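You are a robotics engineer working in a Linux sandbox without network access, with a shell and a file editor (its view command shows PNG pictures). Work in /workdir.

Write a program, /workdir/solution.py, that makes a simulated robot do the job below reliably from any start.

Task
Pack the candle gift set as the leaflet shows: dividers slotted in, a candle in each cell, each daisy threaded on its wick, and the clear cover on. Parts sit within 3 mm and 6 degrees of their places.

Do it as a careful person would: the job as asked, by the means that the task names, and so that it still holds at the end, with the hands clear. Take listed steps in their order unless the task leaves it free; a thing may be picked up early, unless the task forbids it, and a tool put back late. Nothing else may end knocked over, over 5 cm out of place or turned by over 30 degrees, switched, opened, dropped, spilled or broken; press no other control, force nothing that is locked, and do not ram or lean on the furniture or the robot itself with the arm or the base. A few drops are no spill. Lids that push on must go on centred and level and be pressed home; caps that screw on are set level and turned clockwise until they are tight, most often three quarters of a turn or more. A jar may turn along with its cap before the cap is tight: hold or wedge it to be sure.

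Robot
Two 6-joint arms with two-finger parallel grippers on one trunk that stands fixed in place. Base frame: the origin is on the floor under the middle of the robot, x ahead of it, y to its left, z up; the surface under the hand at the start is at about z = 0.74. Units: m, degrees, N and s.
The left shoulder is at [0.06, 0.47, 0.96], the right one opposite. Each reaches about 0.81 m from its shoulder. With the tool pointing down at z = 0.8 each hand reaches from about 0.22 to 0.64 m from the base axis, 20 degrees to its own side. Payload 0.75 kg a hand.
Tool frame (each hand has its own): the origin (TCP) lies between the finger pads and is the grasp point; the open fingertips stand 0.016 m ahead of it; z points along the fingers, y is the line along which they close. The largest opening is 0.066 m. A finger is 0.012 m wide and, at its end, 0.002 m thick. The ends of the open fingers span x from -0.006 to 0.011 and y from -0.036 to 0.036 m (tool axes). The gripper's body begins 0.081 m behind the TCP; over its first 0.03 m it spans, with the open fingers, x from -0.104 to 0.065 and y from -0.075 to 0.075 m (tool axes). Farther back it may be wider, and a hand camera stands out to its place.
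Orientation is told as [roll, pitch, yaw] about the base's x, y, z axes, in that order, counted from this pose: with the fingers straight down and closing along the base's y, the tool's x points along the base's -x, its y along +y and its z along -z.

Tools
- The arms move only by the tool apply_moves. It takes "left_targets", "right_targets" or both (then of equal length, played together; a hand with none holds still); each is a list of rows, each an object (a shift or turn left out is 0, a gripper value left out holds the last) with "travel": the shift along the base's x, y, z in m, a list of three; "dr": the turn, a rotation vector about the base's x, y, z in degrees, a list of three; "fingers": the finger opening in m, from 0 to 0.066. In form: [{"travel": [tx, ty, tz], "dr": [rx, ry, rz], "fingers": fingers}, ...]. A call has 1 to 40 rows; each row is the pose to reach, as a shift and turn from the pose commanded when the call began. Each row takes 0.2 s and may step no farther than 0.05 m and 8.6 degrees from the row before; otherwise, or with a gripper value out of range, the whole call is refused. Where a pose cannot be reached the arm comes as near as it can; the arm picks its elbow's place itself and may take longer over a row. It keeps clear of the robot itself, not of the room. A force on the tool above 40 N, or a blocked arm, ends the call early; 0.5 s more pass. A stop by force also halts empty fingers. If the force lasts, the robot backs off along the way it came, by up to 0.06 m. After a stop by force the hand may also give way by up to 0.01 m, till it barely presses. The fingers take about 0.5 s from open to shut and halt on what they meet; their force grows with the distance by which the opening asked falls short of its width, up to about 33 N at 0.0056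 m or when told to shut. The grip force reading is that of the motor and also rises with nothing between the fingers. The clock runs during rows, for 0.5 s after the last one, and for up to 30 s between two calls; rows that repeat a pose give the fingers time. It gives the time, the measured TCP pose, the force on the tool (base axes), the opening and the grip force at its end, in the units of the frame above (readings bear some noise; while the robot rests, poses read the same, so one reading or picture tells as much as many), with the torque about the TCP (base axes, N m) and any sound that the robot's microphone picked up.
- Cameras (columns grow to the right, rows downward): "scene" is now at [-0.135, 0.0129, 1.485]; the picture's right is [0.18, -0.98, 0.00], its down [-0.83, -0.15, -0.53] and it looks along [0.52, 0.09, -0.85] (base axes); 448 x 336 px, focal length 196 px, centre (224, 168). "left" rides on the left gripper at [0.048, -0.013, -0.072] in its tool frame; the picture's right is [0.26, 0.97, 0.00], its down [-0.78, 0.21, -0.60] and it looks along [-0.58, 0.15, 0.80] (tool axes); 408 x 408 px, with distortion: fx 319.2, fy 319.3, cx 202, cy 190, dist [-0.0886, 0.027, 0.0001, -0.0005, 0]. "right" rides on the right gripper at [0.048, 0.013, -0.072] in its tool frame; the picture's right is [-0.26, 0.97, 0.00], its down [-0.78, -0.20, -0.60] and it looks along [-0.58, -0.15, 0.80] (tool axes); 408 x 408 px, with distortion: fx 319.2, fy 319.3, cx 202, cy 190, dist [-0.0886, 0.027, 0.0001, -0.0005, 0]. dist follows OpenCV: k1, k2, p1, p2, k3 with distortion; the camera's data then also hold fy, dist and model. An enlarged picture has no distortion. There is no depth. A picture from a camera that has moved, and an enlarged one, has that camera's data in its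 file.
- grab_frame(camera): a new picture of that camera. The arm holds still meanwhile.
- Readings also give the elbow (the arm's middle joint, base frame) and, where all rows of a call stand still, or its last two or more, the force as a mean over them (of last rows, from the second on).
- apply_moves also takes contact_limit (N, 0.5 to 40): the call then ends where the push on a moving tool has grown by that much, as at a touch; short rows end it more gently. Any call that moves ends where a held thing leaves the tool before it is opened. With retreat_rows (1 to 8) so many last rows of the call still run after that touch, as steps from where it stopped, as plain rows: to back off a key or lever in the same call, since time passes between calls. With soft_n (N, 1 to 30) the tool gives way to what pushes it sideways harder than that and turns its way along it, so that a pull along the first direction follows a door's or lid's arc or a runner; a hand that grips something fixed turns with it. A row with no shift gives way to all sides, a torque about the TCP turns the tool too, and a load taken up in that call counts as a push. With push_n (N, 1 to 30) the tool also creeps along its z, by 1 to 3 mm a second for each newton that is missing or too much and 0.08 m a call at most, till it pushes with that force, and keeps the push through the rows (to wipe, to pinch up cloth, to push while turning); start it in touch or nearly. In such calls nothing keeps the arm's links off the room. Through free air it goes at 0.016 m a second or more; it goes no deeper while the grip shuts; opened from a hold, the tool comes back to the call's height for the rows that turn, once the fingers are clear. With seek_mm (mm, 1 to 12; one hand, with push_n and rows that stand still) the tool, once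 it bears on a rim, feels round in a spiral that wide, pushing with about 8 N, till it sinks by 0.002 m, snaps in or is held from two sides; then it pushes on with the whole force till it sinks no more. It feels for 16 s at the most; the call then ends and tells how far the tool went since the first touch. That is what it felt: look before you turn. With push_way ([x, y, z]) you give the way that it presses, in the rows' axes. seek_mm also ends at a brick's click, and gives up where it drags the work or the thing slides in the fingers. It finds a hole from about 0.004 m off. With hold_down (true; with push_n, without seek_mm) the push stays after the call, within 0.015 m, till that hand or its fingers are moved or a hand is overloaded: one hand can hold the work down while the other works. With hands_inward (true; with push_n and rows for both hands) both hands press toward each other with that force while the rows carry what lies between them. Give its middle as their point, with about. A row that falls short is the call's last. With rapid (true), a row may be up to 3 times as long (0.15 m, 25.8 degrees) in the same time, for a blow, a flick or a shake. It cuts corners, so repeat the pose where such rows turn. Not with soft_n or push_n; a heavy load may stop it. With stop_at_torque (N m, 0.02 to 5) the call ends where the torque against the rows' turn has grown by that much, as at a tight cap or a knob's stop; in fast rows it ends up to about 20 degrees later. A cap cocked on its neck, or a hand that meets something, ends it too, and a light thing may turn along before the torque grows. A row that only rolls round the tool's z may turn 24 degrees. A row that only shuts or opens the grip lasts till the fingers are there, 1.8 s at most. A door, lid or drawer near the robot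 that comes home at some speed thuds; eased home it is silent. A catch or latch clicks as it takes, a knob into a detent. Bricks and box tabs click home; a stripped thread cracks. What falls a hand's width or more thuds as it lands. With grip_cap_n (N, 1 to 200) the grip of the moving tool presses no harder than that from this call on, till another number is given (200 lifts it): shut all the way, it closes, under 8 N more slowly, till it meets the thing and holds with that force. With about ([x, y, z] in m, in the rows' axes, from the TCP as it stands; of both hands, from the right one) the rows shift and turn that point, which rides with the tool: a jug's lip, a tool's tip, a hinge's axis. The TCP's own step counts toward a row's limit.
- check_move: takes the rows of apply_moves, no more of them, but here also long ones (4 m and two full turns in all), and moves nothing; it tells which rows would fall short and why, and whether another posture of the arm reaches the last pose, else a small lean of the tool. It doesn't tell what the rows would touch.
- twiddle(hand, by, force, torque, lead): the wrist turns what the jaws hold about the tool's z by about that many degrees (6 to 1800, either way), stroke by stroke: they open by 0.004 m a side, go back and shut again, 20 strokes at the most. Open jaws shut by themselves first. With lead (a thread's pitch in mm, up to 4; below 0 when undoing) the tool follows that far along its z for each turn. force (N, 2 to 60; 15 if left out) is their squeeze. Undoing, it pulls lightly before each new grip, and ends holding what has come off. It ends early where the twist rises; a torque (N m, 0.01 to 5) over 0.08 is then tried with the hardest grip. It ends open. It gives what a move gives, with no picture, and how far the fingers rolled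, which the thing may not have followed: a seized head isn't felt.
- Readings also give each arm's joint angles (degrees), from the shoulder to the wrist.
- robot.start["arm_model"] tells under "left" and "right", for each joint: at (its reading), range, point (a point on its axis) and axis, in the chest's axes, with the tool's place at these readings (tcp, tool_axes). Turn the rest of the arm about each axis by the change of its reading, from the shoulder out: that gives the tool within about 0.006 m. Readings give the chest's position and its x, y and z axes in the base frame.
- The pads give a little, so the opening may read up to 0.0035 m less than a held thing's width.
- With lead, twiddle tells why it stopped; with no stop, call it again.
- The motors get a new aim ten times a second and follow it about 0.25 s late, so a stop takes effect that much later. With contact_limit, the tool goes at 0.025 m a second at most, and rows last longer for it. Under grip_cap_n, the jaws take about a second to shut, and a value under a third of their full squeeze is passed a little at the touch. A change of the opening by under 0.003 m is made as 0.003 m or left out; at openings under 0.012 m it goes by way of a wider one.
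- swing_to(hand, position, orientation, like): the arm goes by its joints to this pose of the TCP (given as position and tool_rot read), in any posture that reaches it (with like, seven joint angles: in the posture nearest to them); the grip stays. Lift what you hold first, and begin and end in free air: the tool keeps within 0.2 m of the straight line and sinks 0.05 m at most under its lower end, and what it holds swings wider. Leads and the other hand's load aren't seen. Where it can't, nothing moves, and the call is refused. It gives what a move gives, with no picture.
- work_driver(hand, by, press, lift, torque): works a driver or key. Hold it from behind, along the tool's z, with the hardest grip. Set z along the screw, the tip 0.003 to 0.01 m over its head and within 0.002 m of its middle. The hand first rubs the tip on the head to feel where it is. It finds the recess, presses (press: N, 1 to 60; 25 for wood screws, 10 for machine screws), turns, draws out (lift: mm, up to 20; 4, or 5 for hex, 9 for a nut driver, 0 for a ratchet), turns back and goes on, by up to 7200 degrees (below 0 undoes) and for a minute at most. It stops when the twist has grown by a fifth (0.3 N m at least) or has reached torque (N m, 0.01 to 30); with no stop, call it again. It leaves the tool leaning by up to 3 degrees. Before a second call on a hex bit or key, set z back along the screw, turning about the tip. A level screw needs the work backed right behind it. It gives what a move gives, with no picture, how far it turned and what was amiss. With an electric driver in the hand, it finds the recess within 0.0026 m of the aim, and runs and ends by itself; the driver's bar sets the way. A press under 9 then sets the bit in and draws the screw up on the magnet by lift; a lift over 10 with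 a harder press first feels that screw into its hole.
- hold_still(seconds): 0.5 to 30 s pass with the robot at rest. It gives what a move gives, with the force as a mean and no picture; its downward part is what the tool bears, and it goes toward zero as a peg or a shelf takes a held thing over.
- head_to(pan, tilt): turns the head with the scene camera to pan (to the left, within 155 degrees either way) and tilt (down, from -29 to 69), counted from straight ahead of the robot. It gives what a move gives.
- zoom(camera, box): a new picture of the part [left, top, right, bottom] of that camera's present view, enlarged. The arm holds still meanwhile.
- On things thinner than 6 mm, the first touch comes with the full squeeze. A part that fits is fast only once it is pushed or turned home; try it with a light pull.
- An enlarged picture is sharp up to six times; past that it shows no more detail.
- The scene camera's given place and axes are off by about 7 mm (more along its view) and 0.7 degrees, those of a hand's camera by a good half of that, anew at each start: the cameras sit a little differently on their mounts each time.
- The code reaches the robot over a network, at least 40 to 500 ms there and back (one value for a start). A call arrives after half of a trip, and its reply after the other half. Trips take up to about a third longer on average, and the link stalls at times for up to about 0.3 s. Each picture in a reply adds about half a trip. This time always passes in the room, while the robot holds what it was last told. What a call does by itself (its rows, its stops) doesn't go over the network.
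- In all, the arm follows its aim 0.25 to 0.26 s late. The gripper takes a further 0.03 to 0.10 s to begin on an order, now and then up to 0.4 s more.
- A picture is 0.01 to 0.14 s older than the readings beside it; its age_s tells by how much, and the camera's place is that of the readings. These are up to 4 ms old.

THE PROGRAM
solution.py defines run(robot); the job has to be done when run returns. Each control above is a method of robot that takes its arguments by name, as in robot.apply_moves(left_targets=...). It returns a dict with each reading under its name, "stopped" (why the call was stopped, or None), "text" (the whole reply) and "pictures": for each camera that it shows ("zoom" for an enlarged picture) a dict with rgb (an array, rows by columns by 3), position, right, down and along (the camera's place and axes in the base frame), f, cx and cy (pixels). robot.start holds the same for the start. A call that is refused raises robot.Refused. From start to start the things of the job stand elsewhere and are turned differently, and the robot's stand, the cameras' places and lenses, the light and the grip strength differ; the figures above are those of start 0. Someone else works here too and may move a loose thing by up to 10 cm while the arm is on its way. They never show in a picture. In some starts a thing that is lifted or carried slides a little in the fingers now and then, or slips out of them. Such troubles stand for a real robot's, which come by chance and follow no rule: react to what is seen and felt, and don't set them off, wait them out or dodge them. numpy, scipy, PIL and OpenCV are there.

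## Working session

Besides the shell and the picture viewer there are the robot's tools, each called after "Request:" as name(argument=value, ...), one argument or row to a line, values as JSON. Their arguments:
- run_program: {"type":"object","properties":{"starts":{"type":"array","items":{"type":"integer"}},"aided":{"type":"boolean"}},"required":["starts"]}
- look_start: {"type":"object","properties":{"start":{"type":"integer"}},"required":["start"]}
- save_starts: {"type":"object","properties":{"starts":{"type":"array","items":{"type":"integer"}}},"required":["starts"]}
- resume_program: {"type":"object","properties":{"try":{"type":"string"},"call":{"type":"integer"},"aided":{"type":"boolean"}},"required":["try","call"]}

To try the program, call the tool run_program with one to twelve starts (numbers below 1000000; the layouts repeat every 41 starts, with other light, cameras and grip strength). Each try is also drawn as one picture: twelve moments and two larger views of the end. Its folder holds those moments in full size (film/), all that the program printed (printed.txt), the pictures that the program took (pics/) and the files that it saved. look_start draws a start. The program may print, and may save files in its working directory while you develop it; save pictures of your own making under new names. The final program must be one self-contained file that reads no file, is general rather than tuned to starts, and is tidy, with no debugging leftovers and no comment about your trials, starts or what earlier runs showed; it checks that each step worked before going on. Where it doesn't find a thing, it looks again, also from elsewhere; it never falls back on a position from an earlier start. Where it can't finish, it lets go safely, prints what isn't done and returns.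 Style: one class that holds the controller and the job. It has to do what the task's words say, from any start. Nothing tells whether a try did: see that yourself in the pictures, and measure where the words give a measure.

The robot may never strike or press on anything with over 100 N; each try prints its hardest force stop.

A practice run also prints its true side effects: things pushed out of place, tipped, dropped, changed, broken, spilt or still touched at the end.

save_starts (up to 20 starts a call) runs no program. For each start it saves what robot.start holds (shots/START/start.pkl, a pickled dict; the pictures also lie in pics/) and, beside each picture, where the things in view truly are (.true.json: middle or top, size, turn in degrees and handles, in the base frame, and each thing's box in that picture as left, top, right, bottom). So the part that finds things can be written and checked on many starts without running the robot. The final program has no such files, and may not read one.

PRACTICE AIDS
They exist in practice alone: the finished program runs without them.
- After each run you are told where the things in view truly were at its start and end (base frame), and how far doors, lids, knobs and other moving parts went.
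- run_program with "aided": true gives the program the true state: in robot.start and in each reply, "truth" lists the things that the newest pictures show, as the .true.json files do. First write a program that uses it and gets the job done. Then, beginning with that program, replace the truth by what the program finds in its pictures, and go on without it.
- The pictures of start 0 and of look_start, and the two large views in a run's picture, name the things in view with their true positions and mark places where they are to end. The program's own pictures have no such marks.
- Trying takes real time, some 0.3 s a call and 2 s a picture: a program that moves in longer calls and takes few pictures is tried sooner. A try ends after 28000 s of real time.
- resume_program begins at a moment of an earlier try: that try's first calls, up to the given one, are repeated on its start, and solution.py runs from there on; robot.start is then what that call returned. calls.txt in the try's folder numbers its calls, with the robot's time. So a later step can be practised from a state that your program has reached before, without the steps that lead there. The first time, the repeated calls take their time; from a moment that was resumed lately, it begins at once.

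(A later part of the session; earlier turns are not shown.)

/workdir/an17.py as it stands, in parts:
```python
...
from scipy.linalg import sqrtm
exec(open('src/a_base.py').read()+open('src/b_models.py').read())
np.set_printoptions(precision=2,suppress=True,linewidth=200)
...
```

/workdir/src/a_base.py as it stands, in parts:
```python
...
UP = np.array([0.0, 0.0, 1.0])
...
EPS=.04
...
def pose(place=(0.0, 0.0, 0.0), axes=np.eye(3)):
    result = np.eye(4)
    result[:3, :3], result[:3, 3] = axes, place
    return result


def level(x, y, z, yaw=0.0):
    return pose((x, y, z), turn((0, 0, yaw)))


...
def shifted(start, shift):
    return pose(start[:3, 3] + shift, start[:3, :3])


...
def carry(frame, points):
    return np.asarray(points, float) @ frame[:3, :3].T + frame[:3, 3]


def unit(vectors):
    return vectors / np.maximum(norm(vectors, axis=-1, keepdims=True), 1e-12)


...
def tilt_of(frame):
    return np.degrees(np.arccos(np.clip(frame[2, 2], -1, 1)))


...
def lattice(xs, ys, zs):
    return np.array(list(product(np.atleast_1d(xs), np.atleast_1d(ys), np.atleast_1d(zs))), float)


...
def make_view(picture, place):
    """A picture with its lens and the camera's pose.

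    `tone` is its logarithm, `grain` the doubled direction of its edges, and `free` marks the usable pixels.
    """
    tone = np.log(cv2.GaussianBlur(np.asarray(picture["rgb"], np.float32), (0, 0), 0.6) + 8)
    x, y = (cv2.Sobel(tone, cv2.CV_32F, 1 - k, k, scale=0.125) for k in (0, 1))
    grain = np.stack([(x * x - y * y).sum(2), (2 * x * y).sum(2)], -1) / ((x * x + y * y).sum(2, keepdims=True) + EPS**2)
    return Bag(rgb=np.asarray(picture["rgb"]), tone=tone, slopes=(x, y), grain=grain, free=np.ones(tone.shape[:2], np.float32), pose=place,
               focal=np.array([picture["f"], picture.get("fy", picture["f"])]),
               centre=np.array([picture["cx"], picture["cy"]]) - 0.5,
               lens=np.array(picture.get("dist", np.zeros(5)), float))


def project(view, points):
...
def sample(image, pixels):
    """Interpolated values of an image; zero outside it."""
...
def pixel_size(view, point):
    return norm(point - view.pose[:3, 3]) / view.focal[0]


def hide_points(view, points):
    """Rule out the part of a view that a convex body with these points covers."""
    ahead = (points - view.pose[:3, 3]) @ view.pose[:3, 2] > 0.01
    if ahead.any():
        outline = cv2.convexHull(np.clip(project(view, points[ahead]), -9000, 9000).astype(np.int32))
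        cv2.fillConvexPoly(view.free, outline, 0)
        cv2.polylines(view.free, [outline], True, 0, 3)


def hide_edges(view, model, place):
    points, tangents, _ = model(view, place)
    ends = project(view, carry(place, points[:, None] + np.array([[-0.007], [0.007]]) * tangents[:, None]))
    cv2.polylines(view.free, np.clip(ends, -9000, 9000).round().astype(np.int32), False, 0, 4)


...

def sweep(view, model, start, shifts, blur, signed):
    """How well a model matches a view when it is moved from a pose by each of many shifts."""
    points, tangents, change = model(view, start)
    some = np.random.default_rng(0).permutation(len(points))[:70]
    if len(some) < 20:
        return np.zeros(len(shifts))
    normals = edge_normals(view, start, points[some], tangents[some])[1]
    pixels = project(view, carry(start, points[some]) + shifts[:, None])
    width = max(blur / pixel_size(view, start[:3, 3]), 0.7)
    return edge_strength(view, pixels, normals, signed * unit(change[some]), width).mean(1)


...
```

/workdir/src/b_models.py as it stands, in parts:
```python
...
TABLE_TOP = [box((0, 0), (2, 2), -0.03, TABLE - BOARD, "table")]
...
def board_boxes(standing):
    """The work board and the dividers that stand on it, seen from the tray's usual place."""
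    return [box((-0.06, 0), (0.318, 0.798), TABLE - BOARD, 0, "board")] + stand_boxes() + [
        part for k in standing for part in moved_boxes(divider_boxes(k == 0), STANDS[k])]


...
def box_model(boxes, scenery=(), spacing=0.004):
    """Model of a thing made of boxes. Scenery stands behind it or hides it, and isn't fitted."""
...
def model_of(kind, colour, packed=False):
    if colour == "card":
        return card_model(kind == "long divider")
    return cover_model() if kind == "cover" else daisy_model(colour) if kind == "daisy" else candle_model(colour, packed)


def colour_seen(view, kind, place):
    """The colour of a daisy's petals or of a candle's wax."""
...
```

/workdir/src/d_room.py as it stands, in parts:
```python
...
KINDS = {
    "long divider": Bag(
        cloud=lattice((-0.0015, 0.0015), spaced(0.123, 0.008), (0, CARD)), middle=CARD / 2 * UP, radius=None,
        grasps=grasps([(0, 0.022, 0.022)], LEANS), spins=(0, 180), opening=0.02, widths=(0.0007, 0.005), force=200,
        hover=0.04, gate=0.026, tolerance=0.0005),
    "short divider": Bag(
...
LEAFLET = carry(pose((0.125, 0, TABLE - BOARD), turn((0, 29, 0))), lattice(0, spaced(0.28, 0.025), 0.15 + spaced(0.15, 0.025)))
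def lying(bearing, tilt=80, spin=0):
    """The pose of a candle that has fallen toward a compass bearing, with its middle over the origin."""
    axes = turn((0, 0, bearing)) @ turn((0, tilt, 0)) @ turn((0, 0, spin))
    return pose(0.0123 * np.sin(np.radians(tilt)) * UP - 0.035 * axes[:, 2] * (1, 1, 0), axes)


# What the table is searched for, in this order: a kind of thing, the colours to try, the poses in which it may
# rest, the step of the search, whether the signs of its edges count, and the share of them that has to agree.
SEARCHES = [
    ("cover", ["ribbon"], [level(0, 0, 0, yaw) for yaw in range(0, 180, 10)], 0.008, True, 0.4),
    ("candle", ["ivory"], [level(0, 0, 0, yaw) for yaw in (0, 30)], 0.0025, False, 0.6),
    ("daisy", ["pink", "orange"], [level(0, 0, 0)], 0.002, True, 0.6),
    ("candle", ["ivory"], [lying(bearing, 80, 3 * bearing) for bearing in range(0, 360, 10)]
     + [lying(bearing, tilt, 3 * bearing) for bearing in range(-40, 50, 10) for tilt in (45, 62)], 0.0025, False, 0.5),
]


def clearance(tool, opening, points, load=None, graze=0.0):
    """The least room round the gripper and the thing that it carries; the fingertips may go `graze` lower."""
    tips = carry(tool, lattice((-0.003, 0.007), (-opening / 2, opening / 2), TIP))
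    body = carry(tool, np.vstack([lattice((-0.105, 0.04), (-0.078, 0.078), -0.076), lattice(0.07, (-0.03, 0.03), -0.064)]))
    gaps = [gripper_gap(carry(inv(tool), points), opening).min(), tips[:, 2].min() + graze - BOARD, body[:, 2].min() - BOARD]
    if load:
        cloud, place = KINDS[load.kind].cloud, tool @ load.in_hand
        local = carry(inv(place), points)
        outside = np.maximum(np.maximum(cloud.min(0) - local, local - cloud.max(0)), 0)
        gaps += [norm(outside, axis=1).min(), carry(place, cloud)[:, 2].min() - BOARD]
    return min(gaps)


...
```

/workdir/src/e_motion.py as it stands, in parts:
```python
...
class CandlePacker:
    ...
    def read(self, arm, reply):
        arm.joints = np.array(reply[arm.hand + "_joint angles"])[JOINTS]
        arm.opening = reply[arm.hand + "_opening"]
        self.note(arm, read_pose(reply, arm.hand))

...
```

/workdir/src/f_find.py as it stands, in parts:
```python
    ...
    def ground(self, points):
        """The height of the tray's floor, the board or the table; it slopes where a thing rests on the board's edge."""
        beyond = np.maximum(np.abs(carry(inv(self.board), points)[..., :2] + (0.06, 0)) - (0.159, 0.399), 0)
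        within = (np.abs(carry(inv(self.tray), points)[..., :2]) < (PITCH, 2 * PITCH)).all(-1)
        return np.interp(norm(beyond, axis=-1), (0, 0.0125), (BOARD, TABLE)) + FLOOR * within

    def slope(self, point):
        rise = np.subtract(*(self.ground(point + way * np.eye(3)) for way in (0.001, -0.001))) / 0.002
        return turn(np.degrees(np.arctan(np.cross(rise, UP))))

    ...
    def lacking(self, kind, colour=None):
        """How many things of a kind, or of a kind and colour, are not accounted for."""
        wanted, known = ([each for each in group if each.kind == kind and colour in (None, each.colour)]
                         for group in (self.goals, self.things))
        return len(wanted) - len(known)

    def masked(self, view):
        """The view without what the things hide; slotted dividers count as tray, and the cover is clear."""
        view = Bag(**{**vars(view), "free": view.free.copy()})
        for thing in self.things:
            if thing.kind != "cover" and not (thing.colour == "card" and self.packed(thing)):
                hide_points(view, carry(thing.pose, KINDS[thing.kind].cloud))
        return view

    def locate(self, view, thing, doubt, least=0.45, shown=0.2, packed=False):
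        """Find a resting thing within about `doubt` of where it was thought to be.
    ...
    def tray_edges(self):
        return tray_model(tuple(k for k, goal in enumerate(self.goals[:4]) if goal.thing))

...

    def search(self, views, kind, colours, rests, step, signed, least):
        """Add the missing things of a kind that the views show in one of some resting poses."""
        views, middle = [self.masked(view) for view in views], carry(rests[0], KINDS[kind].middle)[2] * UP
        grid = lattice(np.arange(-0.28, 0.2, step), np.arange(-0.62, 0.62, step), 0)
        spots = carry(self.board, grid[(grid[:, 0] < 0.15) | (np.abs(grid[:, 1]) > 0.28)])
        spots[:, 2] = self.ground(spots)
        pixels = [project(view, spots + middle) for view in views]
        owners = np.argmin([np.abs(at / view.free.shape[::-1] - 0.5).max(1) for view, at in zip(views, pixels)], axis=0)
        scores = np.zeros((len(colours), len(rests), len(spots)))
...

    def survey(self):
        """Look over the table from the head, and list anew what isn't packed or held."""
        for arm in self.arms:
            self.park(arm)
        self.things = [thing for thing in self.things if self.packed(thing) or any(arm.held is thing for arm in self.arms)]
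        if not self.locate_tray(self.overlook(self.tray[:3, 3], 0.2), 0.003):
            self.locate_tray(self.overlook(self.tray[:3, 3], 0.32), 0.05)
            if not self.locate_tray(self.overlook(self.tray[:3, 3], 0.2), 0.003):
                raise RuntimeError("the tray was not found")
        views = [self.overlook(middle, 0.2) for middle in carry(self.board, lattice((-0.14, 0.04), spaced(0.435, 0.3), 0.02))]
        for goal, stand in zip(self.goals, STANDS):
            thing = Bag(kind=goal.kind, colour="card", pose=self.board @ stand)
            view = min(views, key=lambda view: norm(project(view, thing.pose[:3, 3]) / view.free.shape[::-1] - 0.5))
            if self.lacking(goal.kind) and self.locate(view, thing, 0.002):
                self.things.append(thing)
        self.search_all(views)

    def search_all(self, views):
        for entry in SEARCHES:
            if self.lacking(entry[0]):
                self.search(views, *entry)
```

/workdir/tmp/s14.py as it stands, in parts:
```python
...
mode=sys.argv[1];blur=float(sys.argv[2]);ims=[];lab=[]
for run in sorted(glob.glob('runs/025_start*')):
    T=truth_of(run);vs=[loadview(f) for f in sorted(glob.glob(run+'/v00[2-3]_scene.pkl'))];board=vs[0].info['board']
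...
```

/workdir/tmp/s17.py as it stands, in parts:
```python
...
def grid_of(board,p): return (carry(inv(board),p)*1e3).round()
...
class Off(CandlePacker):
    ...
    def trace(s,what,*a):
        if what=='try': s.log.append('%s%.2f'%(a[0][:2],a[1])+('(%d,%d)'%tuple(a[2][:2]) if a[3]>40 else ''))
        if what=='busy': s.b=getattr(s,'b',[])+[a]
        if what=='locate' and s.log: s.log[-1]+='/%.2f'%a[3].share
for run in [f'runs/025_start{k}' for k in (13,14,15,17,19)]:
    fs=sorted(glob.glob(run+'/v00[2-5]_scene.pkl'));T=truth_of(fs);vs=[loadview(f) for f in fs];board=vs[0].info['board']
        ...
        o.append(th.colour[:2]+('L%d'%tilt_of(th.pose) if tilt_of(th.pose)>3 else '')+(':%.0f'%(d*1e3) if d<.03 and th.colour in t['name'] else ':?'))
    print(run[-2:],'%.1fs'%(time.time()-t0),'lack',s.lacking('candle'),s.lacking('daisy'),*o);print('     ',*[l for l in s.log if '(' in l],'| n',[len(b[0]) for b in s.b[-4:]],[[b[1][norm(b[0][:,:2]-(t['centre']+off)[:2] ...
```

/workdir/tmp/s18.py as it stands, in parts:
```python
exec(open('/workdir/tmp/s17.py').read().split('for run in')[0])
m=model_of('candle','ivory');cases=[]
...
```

```bash
cd /workdir && python3 - <<'E'
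p='src/a_base.py';s=open(p).read()
s=s.replace("EPS=.04\n","").replace("+ EPS**2)","+ 0.0016)")
open(p,'w').write(s)
p='src/d_room.py';s=open(p).read()
a=s.index("# What the table is searched");b=s.index("def clearance")
s=s[:a]+'''# What the table is searched for, in this order: a kind of thing, the colours to try, the poses in which it may
# rest, the step of the search, the match that earns a closer look, and the share of its edges that has to agree.
SEARCHES = [
    ("cover", ["ribbon"], [level(0, 0, 0, yaw) for yaw in range(0, 180, 10)], 0.008, 0.3, 0.4),
    ("candle", ["ivory", "lilac"], [level(0, 0, 0, yaw) for yaw in (0, 30)], 0.0025, 0.18, 0.6),
    ("daisy", ["pink", "orange"], [level(0, 0, 0)], 0.002, 0.3, 0.6),
    ("candle", ["ivory"], [lying(bearing, 80, 3 * bearing) for bearing in range(0, 360, 10)]
     + [lying(bearing, tilt, 3 * bearing) for bearing in range(-40, 50, 10) for tilt in (45, 62)], 0.0025, 0.3, 0.5),
]


'''+s[b:]
open(p,'w').write(s)
p='src/a_base.py';s=open(p).read()
s=s.replace("def sweep(view, model, start, shifts, blur, signed):","def sweep(view, model, start, shifts, blur):").replace("signed * unit(change[some])","unit(change[some])")
s=s.replace('''def hide_points(view, points):''','''def copied(view):
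    return Bag(**{**vars(view), "free": view.free.copy()})


def off_centre(view, points):
    """How far points lie from a view's middle: 0.5 is its border."""
    return np.abs(project(view, points) / view.free.shape[::-1] - 0.5).max(-1)


def hide_points(view, points):''')
open(p,'w').write(s)
p='src/f_find.py';s=open(p).read()
s=s.replace('''view = Bag(**{**vars(view), "free": view.free.copy()})''','view = copied(view)')
a=s.index("    def search(self");b=s.index("    def survey(self")
s=s[:a]+'''    def sweep_table(self, views, kind, models, rests, step):
        """Spots on the table, the view that shows each one best, and how well a thing matches in each resting pose."""
        grid = lattice(np.arange(-0.28, 0.2, step), np.arange(-0.62, 0.62, step), 0)
        spots = carry(self.board, grid[(grid[:, 0] < 0.15) | (np.abs(grid[:, 1]) > 0.28)])
        spots[:, 2] = self.ground(spots)
        middles = spots + carry(rests[0], KINDS[kind].middle)[2] * UP
        owners = np.argmin([off_centre(view, middles) for view in views], axis=0)
        scores, fallen = np.zeros((len(rests), len(spots))), tilt_of(rests[0]) > 10
        for k, view in enumerate(map(self.masked, views)):
            if fallen:
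                hide_edges(view, box_model(board_boxes(()), TABLE_TOP), self.board)
                hide_edges(view, self.tray_edges(), self.tray)
            busy = cv2.GaussianBlur(norm(view.grain, axis=2) * view.free, (0, 0), 0.015 / pixel_size(view, self.board[:3, 3]))
            own = (owners == k) & (sample(busy, project(view, middles)) > (0.22 if fallen else 0.1))
            for model, (r, rest) in product(models, enumerate(rests)) if own.any() else ():
                centre = spots[own].mean(0)
                scores[r, own] = np.maximum(scores[r, own], sweep(view, model, shifted(rest, centre), spots[own] - centre, step / 2))
        return spots, owners, scores

    def search(self, views, kind, colours, rests, step, match, least):
        """Add the missing things of a kind that the views show in one of some resting poses."""
        spots, owners, scores = self.sweep_table(views, kind, [model_of(kind, colour) for colour in colours], rests, step)
        misses = 0
        while misses < 15 and scores.max() > match and self.lacking(kind):
            r, k = np.unravel_index(scores.argmax(), scores.shape)
            view, place = self.masked(views[owners[k]]), shifted(rests[r], spots[k])
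            thing = Bag(kind=kind, colour=colours[0], pose=place)
            if kind == "daisy":
                thing.pose, thing.colour = pose(spots[k], self.slope(spots[k])), colour_seen(view, kind, place)
            self.trace("try", kind, scores.max().round(2), grid_of(self.board, spots[k]), tilt_of(place))
            taken = self.locate(view, thing, step, least, 0.75 * least)
            if taken and kind == "candle":
                thing.colour = colour_seen(view, kind, thing.pose)
            if taken and self.lacking(kind, thing.colour):
                self.things.append(thing)
            alike = taken | (np.array(rests)[:, :3, 2] @ place[:3, 2] > 0.9)
            scores[np.ix_(alike, norm(spots - spots[k], axis=1) < (0.02 if taken else 3 * step))] = 0
            misses += not taken

    def search_all(self, views):
        views = [copied(view) for view in views]
        for view in views:
            hide_points(view, carry(self.board, LEAFLET[LEAFLET[:, 2] > 0.03]))
        for entry in SEARCHES:
            if self.lacking(entry[0]):
                self.search(views, *entry)

'''+s[b:s.index("\n    def search_all")]
s=s.replace("key=lambda view: norm(project(view, thing.pose[:3, 3]) / view.free.shape[::-1] - 0.5))","key=lambda view: off_centre(view, thing.pose[:3, 3]))")
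open(p,'w').write(s)
s=open('tmp/s17.py').read()
s=s[:s.index("print('     '")]+"print('     ',*s.log)\n"
s=s.replace("[f'runs/025_start{k}' for k in (13,14,15,17,19)]","sorted(glob.glob('runs/025_start*'))").replace("'%s%.2f'%(a[0][:2],a[1])","'%s%.2f'%(a[0][0],a[1])")
open('tmp/s17.py','w').write(s)
E
python3 tmp/s17.py | sed 's/0\.\([0-9]\)/.\1/g'
```

```text
t0 5.6s lack 0 1 riL4:? iv:1 iv:1 li:1 iv:1 iv:1 iv:1 iv:1 li:1 piL3:0 te:0 pi:1 te:1 or:1
      c.51/.85 c.47/.86 c.45/.93 c.44/.96 c.41/.94 c.41/.92 c.34/.91 c.32/.96 c.26/.88 d.94/1.00 d.91/.88 d.88/.89 d.80/.84 d.63/.74 d.40/.77 d.34/.38 d.34/.36 d.33/.38 d.31/.36 d.30/.30 d.30/.32
13 8.4s lack 0 0 riL3:? iv:1 iv:1 iv:1 iv:1 iv:1 li:0 li:1 pi:0 pi:1 te:0 te:1 or:0 or:1 ivL82:1
      c.65/.80 c.62/.96 c.55/.95 c.50/.97 c.41/.91 c.41/.92 c.34/.94 c.29/.92 c.20/.16 c.19/.16 c.18/.21 d.92/.86 d.91/.93 d.88/.82 d.81/.76 d.66/.79 d.65/.76 c.36(-102,-448)/.74
14 8.4s lack 0 1 ri:? iv:1 iv:1 iv:1 iv:1 li:1 iv:0 li:1 piL3:1 te:1 te:0 or:0 or:1 ivL78:3
      c.54/.82 c.45/.96 c.39/.93 c.38/.95 c.32/.88 c.32/.89 c.31/.81 c.27/.91 c.20/.26 d.88/.98 d.83/.78 d.81/.89 d.69/.76 d.66/.75 c.46(-27,-440)/.55
15 8.2s lack 0 0 riL3:? iv:1 iv:1 iv:1 iv:? li:1 iv:1 li:1 pi:0 te:0 pi:0 te:1 or:1 or:? ivL75:2
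      c.73/.86 c.50/.91 c.45/.92 c.45/.90 c.39/.97 c.34/.93 c.26/.81 c.22/.93 c.20/.18 d.85/.87 d.84/.99 d.84/.85 d.80/.87 d.64/.96 d.59/.84 c.39(50,-448)/.73
16 6.1s lack 0 1 ri:? iv:1 iv:1 iv:1 iv:1 li:1 iv:1 iv:? li:0 pi:1 te:0 te:0 or:? or:1
      c.68/.86 c.49/.88 c.47/.94 c.41/.95 c.39/.90 c.37/.94 c.34/.94 c.33/.95 c.33/.93 d.90/.86 d.88/.90 d.87/.86 d.73/.00 d.64/.68 d.63/.79 d.35/.32 d.34/.43 d.34/.34 d.32/.26 d.32/.29
17 8.6s lack 1 1 ri:? iv:1 iv:1 iv:1 iv:1 li:1 li:0 pi:0 pi:1 te:1 or:0 or:0 ivL82:2
      c.58/.82 c.54/.96 c.47/.91 c.46/.88 c.44/.97 c.30/.94 c.26/.91 c.21/.15 c.20/.16 c.20/.00 d.87/.83 d.87/.83 d.86/.90 d.75/.79 d.68/.76 d.31/.36 d.31/.38 d.30/.34 d.30/.39 c.41(3,-448)/.72 c.33(-42,465)/.25 c.30(3,462)/.24
18 4.9s lack 0 0 riL3:? iv:1 iv:1 iv:1 iv:1 iv:0 iv:0 li:1 li:1 te:0 te:0 pi:0 pi:1 or:0 or:1
      c.66/.77 c.56/.94 c.46/.96 c.45/.90 c.45/.97 c.38/.89 c.32/.89 c.32/.76 c.21/.76 d.92/.83 d.91/.95 d.91/.95 d.87/.91 d.71/.79 d.63/.76
19 8.6s lack 0 0 ri:? iv:1 iv:1 iv:1 iv:5 li:1 iv:1 li:1 pi:1 pi:0 te:1 te:0 or:? or:1 ivL55:8
      c.71/.81 c.40/.97 c.39/.97 c.39/.96 c.37/.93 c.35/.92 c.34/.96 c.29/.84 c.20/.00 c.19/.00 c.19/.12 c.19/.00 c.19/.00 d.95/.81 d.91/.90 d.86/.92 d.71/.99 d.69/.78 d.67/.76 c.41(140,-288)/.71
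```

```bash
cd /workdir; ls; ls src dev tmp | head -100; wc -l src/*.py; cat build.py; cat load.py
```

```text
an1.py
an10.py
an11.py
an12.py
an13.py
an14.py
an15.py
an16.py
an17.py
an18.py
an19.py
an2.py
an3.py
an4.py
an5.py
an6.py
an7.py
an8.py
an9.py
build.py
cal1.py
dev
fing.py
geo.py
geo1.py
geo2.py
geo3.py
kin.py
lib0.py
load.py
mont.py
pics
pk.py
plot.py
runs
shots
show.py
solution.py
src
start0
t14.py
t15.py
t16.py
t17.py
t18.py
tmp
vis.py
dev:
base.py
t19.py
t20.py
t22.py
t24.py
t25.py
t26.py
t28.py

src:
a_base.py
b_models.py
c_arms.py
d_room.py
e_motion.py
f_find.py

tmp:
V.pk
V2.pk
V3.pk
a.png
arm_008_start10_left.pk
arm_008_start10_right.pk
arm_008_start3_left.pk
arm_008_start3_right.pk
b.png
c.png
cand_T.pk
f_job_old.py
l1.png
l3.png
s1.py
s10.py
s11.py
s12.py
s13.py
s14.py
s15.py
s16.py
s17.py
s18.py
s2.py
s3.py
s4.py
s5.py
s6.py
s7.py
s8.py
s9.py
  316 src/a_base.py
  277 src/b_models.py
  137 src/c_arms.py
  120 src/d_room.py
  233 src/e_motion.py
  146 src/f_find.py
 1229 total
import sys,glob,pickle,zlib,base64
# build.py [dev files...] [state.pk] -> solution.py
text=''.join(open(f).read() for f in sorted(glob.glob('/workdir/src/*.py')))
for f in sys.argv[1:]:
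    if f.endswith('.pk'):
        d=pickle.load(open(f,'rb'))
        for v in [d['head']]+[a.lens for a in d['arms']]: v.rgb=v.tone=None
        text+='\nSTATE=%r\n'%base64.b64encode(zlib.compress(pickle.dumps(d)))
    else: text+='\n\n'+open(f).read()
open('/workdir/solution.py','w').write(text)
compile(text,'solution.py','exec'); print(len(text.splitlines()),'lines')
import glob,pickle,sys,time,json
exec(''.join(open(f).read() for f in sorted(glob.glob('/workdir/src/*.py'))))
np.set_printoptions(precision=2,suppress=True,linewidth=220)
MM=np.array([1e3,1e3,1e3,1,1,1])
def draw(v,model,T,sc=1,flip=True):
    im=cv2.resize(v.rgb,None,fx=sc,fy=sc,interpolation=cv2.INTER_CUBIC)
    im=(im*(0.6+0.4*cv2.resize(v.free,None,fx=sc,fy=sc)[...,None])).astype(np.uint8)
    if model is not None:
      p,px,n,ch=usable_edges(v,model,T)
      if len(p):
        off=edge_offsets(v,px,n,ch,max(2,0.0004/pixel_size(v,T[:3,3])))
        for a,o in zip(px,off):
            a=(a+.5)*sc-.5;cv2.circle(im,(int(a[0]*16),int(a[1]*16)),12,(0,255,0) if abs(o)<max(.7,.00024/pixel_size(v,T[:3,3])) else (255,0,0),-1,cv2.LINE_AA,4)
    return np.ascontiguousarray((im[::-1,::-1] if flip and v.pose[2,1]>0 else im)[...,::-1])
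def sheet(ims,cols,f='/workdir/tmp/a.png',labels=None):
    h=max(i.shape[0] for i in ims);w=max(i.shape[1] for i in ims);M=np.zeros((h*((len(ims)+cols-1)//cols),w*min(cols,len(ims)),3),np.uint8)
    for k,i in enumerate(ims):
        y,x=k//cols*h,k%cols*w;M[y:y+i.shape[0],x:x+i.shape[1]]=i
        if labels: cv2.putText(M,str(labels[k]),(x+2,y+12),0,.42,(0,255,255),1,cv2.LINE_AA)
    cv2.imwrite(f,M)
def loadview(f):
    d=pickle.load(open(f,'rb'));v=make_view(d['picture'],d['pose']);v.free=d['free'].astype(np.float32);v.info=d;return v
```

```bash
cd /workdir; cat src/a_base.py
```

```text
"""Pack the candle gift set: dividers, candles, daisies and the clear cover.

Lengths are in metres, angles in degrees, and poses are 4 x 4 matrices. A "step" is a
shift and a rotation vector, six numbers in the axes of the pose that it is applied to.
"""
from functools import lru_cache
from itertools import product
from types import SimpleNamespace as Bag

import cv2
import numpy as np
from numpy.linalg import inv, norm
from scipy.spatial.transform import Rotation

BOARD, TABLE = 0.749, 0.740         # heights of the work board and of the table under it
UP = np.array([0.0, 0.0, 1.0])
DOWN = np.diag([-1.0, 1.0, -1.0])   # axes of a tool that points straight down
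TIP = 0.016                         # the fingertips stand this far ahead of the TCP
WRIST = 0.2                         # the wrist lies this far behind the TCP
WIDE = 0.066


# ---------------------------------------------------------------------------- geometry

def turn(vector):
    return cv2.Rodrigues(np.radians(np.asarray(vector, float)))[0]


def pose(place=(0.0, 0.0, 0.0), axes=np.eye(3)):
    result = np.eye(4)
    result[:3, :3], result[:3, 3] = axes, place
    return result


def level(x, y, z, yaw=0.0):
    return pose((x, y, z), turn((0, 0, yaw)))


def stepped(start, step):
    return start @ pose(step[:3], turn(step[3:]))


def step_between(start, end):
    relative = inv(start) @ end
    return np.r_[relative[:3, 3], Rotation.from_matrix(relative[:3, :3]).as_rotvec(degrees=True)]


def shifted(start, shift):
    return pose(start[:3, 3] + shift, start[:3, :3])


def twisted(frame, angle):
    return stepped(frame, (0, 0, 0, 0, 0, angle))


def untwisted(frame, like):
    """The frame, turned about its own z to lie nearest to another."""
    return twisted(frame, step_between(frame, like)[5])


def carry(frame, points):
    return np.asarray(points, float) @ frame[:3, :3].T + frame[:3, 3]


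def unit(vectors):
    return vectors / np.maximum(norm(vectors, axis=-1, keepdims=True), 1e-12)


def heading(vector):
    return np.degrees(np.arctan2(vector[1], vector[0]))


def tilt_of(frame):
    return np.degrees(np.arccos(np.clip(frame[2, 2], -1, 1)))


def circle(radius, height, angles):
    angles = np.radians(angles)
    return np.stack(np.broadcast_arrays(radius * np.cos(angles), radius * np.sin(angles), height), -1)


def lattice(xs, ys, zs):
    return np.array(list(product(np.atleast_1d(xs), np.atleast_1d(ys), np.atleast_1d(zs))), float)


def gripper_gap(points, opening):
    """Rough distance from points, given in the tool frame, to the gripper."""
    x, y, back = points[..., 0], np.abs(points[..., 1]), TIP - points[..., 2]
    up = np.clip(back, 0, 0.06)
    finger = np.max([-back, opening / 2 - y, 0.95 * (y - opening / 2 - 0.0015 - 0.4 * up),
                     0.9 * (x - 0.004 - 0.5 * up), 0.9 * (-x - 0.004 - 0.4 * up)], axis=0)
    body = np.max([0.092 - back, y - 0.078, x - 0.04, -x - 0.105], axis=0)
    camera = np.max([0.08 - back, y - 0.03, x - 0.07, -x], axis=0)
    return np.min([finger, body, camera], axis=0)


# ---------------------------------------------------------------------------- pictures

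def camera_pose(picture):
    u, _, v = np.linalg.svd(np.array([picture["right"], picture["down"], picture["along"]], float).T)
    return pose(picture["position"], u @ v)


def make_view(picture, place):
    """A picture with its lens and the camera's pose.

    `tone` is its logarithm, `grain` the doubled direction of its edges, and `free` marks the usable pixels.
    """
    tone = np.log(cv2.GaussianBlur(np.asarray(picture["rgb"], np.float32), (0, 0), 0.6) + 8)
    x, y = (cv2.Sobel(tone, cv2.CV_32F, 1 - k, k, scale=0.125) for k in (0, 1))
    grain = np.stack([(x * x - y * y).sum(2), (2 * x * y).sum(2)], -1) / ((x * x + y * y).sum(2, keepdims=True) + 0.0016)
    return Bag(rgb=np.asarray(picture["rgb"]), tone=tone, slopes=(x, y), grain=grain, free=np.ones(tone.shape[:2], np.float32), pose=place,
               focal=np.array([picture["f"], picture.get("fy", picture["f"])]),
               centre=np.array([picture["cx"], picture["cy"]]) - 0.5,
               lens=np.array(picture.get("dist", np.zeros(5)), float))


def project(view, points):
    local = (points - view.pose[:3, 3]) @ view.pose[:3, :3]
    xy = local[..., :2] / np.maximum(local[..., 2:], 1e-3)
    if view.lens.any():
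        k1, k2, p1, p2, k3 = view.lens
        x, y = xy[..., 0], xy[..., 1]
        r2 = np.minimum(x * x + y * y, 1.5)
        gain = 1 + r2 * (k1 + r2 * (k2 + r2 * k3))
        xy = np.stack([x * gain + 2 * p1 * x * y + p2 * (r2 + 2 * x * x),
                       y * gain + 2 * p2 * x * y + p1 * (r2 + 2 * y * y)], -1)
    return xy * view.focal + view.centre


def rays(view, pixels):
    flat = (np.asarray(pixels, float).reshape(-1, 1, 2) - view.centre) / view.focal
    xy = cv2.undistortPoints(flat, np.eye(3), view.lens).reshape(-1, 2)
    return unit(np.c_[xy, np.ones(len(xy))] @ view.pose[:3, :3].T).reshape(np.shape(pixels)[:-1] + (3,))


def sample(image, pixels):
    """Interpolated values of an image; zero outside it."""
    flat = np.asarray(pixels, np.float32).reshape(-1, 2)
    count = len(flat)
    flat = np.vstack([flat, np.zeros((1024 - count % 1024, 2), np.float32)]).reshape(-1, 1024, 2)
    values = cv2.remap(image, flat, None, cv2.INTER_LINEAR).reshape((-1,) + image.shape[2:])
    return values[:count].reshape(np.shape(pixels)[:-1] + image.shape[2:])


def pixel_size(view, point):
    return norm(point - view.pose[:3, 3]) / view.focal[0]


def copied(view):
    return Bag(**{**vars(view), "free": view.free.copy()})


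def off_centre(view, points):
    """How far points lie from a view's middle: 0.5 is its border."""
    return np.abs(project(view, points) / view.free.shape[::-1] - 0.5).max(-1)


def hide_points(view, points):
    """Rule out the part of a view that a convex body with these points covers."""
    ahead = (points - view.pose[:3, 3]) @ view.pose[:3, 2] > 0.01
    if ahead.any():
        outline = cv2.convexHull(np.clip(project(view, points[ahead]), -9000, 9000).astype(np.int32))
        cv2.fillConvexPoly(view.free, outline, 0)
        cv2.polylines(view.free, [outline], True, 0, 3)


def hide_edges(view, model, place):
    points, tangents, _ = model(view, place)
    ends = project(view, carry(place, points[:, None] + np.array([[-0.007], [0.007]]) * tangents[:, None]))
    cv2.polylines(view.free, np.clip(ends, -9000, 9000).round().astype(np.int32), False, 0, 4)


def hide_fingers(view, tool, opening):
    blade = np.linspace([(-2.7, -0.2, 16), (7, -0.2, 16), (7, 2.5, 16)], [(-24.5, 5.6, -45), (10, 12, -45), (19.6, 28, -45)], 8)
    finger = 1e-3 * np.vstack([*blade, (-12, 80, -30), (-60, 80, -50), (-60, 12, -50)]) + (0, opening / 2, 0)
    for side in (1, -1):
        hide_points(view, carry(tool, finger * (1, side, 1)))


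# ---------------------------------------------------------------------------- fitting
# A model is a function of a view and a pose. It gives the thing's edges that show in the
# view: points and tangents in the thing's own frame, and the change of colour across each,
# which is zero for an edge that may be lighter on either side.

def edge_normals(view, place, points, tangents):
    pixels = project(view, carry(place, points))
    along = project(view, carry(place, points + 1e-4 * tangents)) - pixels
    return pixels, unit(along[:, ::-1] * [-1, 1])


def usable_edges(view, model, place):
    points, tangents, change = model(view, place)
    pixels, normals = edge_normals(view, place, points, tangents)
    keep = (sample(view.free, pixels + 2 * normals) > 0.99) & (sample(view.free, pixels - 2 * normals) > 0.99)
    return points[keep], pixels[keep], normals[keep], unit(change[keep])


def edge_offsets(view, pixels, normals, change, reach):
    """How far along each normal the picture shows that change of colour; NaN where it doesn't."""
    gap = max(1, int(reach / 5))
    along = 0.5 * np.arange(-int(2 * reach) - gap - 1, int(2 * reach) + gap + 2)
    line = pixels[:, None] + along[:, None] * normals[:, None]
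    side = 1.5 * (normals[:, ::-1] * [1, -1])[:, None]
    colour = sum(np.exp(sample(view.tone, line + k * side)) for k in (-1, 0, 1))
    either = ~change.any(1, keepdims=True)
    profile = np.einsum("nkc,nc->nk", colour / colour.mean(1, keepdims=True), change + 0.5 * either)
    free = sample(view.free, line + side) * sample(view.free, line - side) > 0.99
    slope = np.where(free[:, 2 * gap:] & free[:, :-2 * gap], profile[:, 2 * gap:] - profile[:, :-2 * gap], np.nan)
    slope = np.where(either, np.abs(slope), slope)
    before, here, after = slope[:, :-2], slope[:, 1:-1], slope[:, 2:]
    along = along[gap + 1:-gap - 1]
    peak = (here >= before) & (here > after) & (here > 0.025)
    merit = np.sqrt(np.where(peak, here, 0)) * np.exp(-(along / reach) ** 2)
    best = np.arange(len(merit)), merit.argmax(1)
    vertex = 0.25 * (before - after)[best] / np.minimum((before - 2 * here + after)[best], -1e-9)
    return np.where(merit[best] > 0, along[best[1]] + vertex, np.nan)


def fit(views, model, start, spread, reaches, prior=None, grain=0.00012):
    """Draw a model onto the edges in the views, searching `reaches` (m) to either side in turn.

    The pose may leave `prior` (or `start`) by steps spread @ u with u of about unit size.
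    The result tells the pose, how sharply it is known, and what share of the edges agreed.
    """
    spread = np.diag(spread) if np.ndim(spread) == 1 else spread
    prior = start if prior is None else prior
    u = np.linalg.lstsq(spread, step_between(prior, start), rcond=None)[0]
    probes = np.diag([1e-5] * 3 + [0.01] * 3)
    place = stepped(prior, spread @ u)
    for reach in reaches:
        found, expected = [], 0
        for view in views:
            points, pixels, normals, change = usable_edges(view, model, place)
            if len(points):
                size = pixel_size(view, carry(place, points.mean(0)))
                width = max(reach / size, 2.0)
                offsets = edge_offsets(view, pixels, normals, change, width)
                seen = np.isfinite(offsets)
                found.append((view, points[seen], (pixels + offsets[:, None] * normals)[seen], normals[seen],
                              max(width / 6, grain / size, 0.3)))
                expected += len(points)
        if sum(len(entry[1]) for entry in found) < 6:
            return Bag(pose=place, sharpness=np.zeros((6, 6)), share=0.0, count=0)

        def misses(trial):
            return np.concatenate([((project(v, carry(trial, p)) - at) * n).sum(1) / noise
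                                   for v, p, at, n, noise in found])

        for _ in range(4):
            miss = misses(place)
            slopes = np.stack([(misses(stepped(place, p)) - miss) / p.sum() for p in probes], 1)
            weighted = slopes.T / (1 + miss ** 2) * min(1, 30 / len(miss))     # neighbouring points err alike
            sharpness = weighted @ slopes
            u -= np.linalg.solve(spread.T @ sharpness @ spread + np.eye(len(u)), spread.T @ weighted @ miss + u)
            place = stepped(prior, spread @ u)
    count = int((np.abs(misses(place)) < 2).sum())
    return Bag(pose=place, sharpness=sharpness, share=count / expected, count=count)


def edge_strength(view, pixels, normals, change, width):
    """How strongly, from -1 to 1, the blurred picture shows each edge at each of many sets of pixels."""
    def blurred(image, where):
        return sample(cv2.GaussianBlur(image * view.free[..., None], (0, 0), width), pixels[:, where])

    signed, strength, (nx, ny) = change.any(1), np.zeros(pixels.shape[:2]), np.float32(normals.T)
    strength[:, signed] = 6 * width * sum(np.einsum("mnc,nc->mn", blurred(slope, signed), np.float32(change * n[:, None])[signed])
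                                          for slope, n in zip(view.slopes, (nx, ny)))
    strength[:, ~signed] = 2.5 * np.einsum("mnc,cn->mn", blurred(view.grain, ~signed), np.array([nx * nx - ny * ny, 2 * nx * ny])[:, ~signed])
    return np.tanh(strength)


def sweep(view, model, start, shifts, blur):
    """How well a model matches a view when it is moved from a pose by each of many shifts."""
    points, tangents, change = model(view, start)
    some = np.random.default_rng(0).permutation(len(points))[:70]
    if len(some) < 20:
        return np.zeros(len(shifts))
    normals = edge_normals(view, start, points[some], tangents[some])[1]
    pixels = project(view, carry(start, points[some]) + shifts[:, None])
    width = max(blur / pixel_size(view, start[:3, 3]), 0.7)
    return edge_strength(view, pixels, normals, unit(change[some]), width).mean(1)


def hunt(view, model, start, spread, blurs):
    """Search widely for a model's pose: draw many poses, keep the best, draw again among them."""
    spread = np.diag(spread) if np.ndim(spread) == 1 else spread
    chance, size = np.random.default_rng(0), pixel_size(view, start[:3, 3])
    draws, place = 1.3 * chance.standard_normal((2500, spread.shape[1])), start
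    for blur in blurs:
        points, _, normals, change = usable_edges(view, model, place)
        if len(points) < 6:
            break
        some = chance.permutation(len(points))[:250]
        steps = draws @ spread.T
        turns = Rotation.from_rotvec(steps[:, 3:], degrees=True).as_matrix()
        pixels = project(view, carry(start, points[some] @ turns.transpose(0, 2, 1) + steps[:, None, :3]))
        strength = edge_strength(view, pixels, normals[some], change[some], max(blur / size, 0.7))
        best = draws[np.argsort(0.2 * (draws ** 2).sum(1) - strength.sum(1))[:40]]
        place = stepped(start, spread @ best[0])
        scatter = chance.standard_normal((1000, 40)) @ (best - best.mean(0)) / 40 ** 0.5
        draws = np.vstack([best, best[chance.integers(0, 20, 1000)] + 0.8 * scatter])
    return place


def find(views, model, start, spread, blur, grain=0.00012):
    """Hunt for a model in the first view, from a given blur down, and then fit it to all views."""
    place = hunt(views[0], model, start, spread, blur * np.array([1, 0.5, 0.25, 0.15]))
    return fit(views, model, place, spread, blur * np.array([0.4, 0.2, 0.12]), start, grain)


def leeway(place, pivot, shifts, turns, spin=0.0, axes=np.eye(3)):
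    """The spread of a pose that may shift along and turn about axes through a pivot, and spin about its own z."""
    local = place[:3, :3].T @ axes
    spread = np.block([[local * shifts, np.radians(np.cross(pivot, local.T).T) * turns], [0 * local, local * turns]])
    return np.c_[spread, (0, 0, 0, 0, 0, spin)]
```

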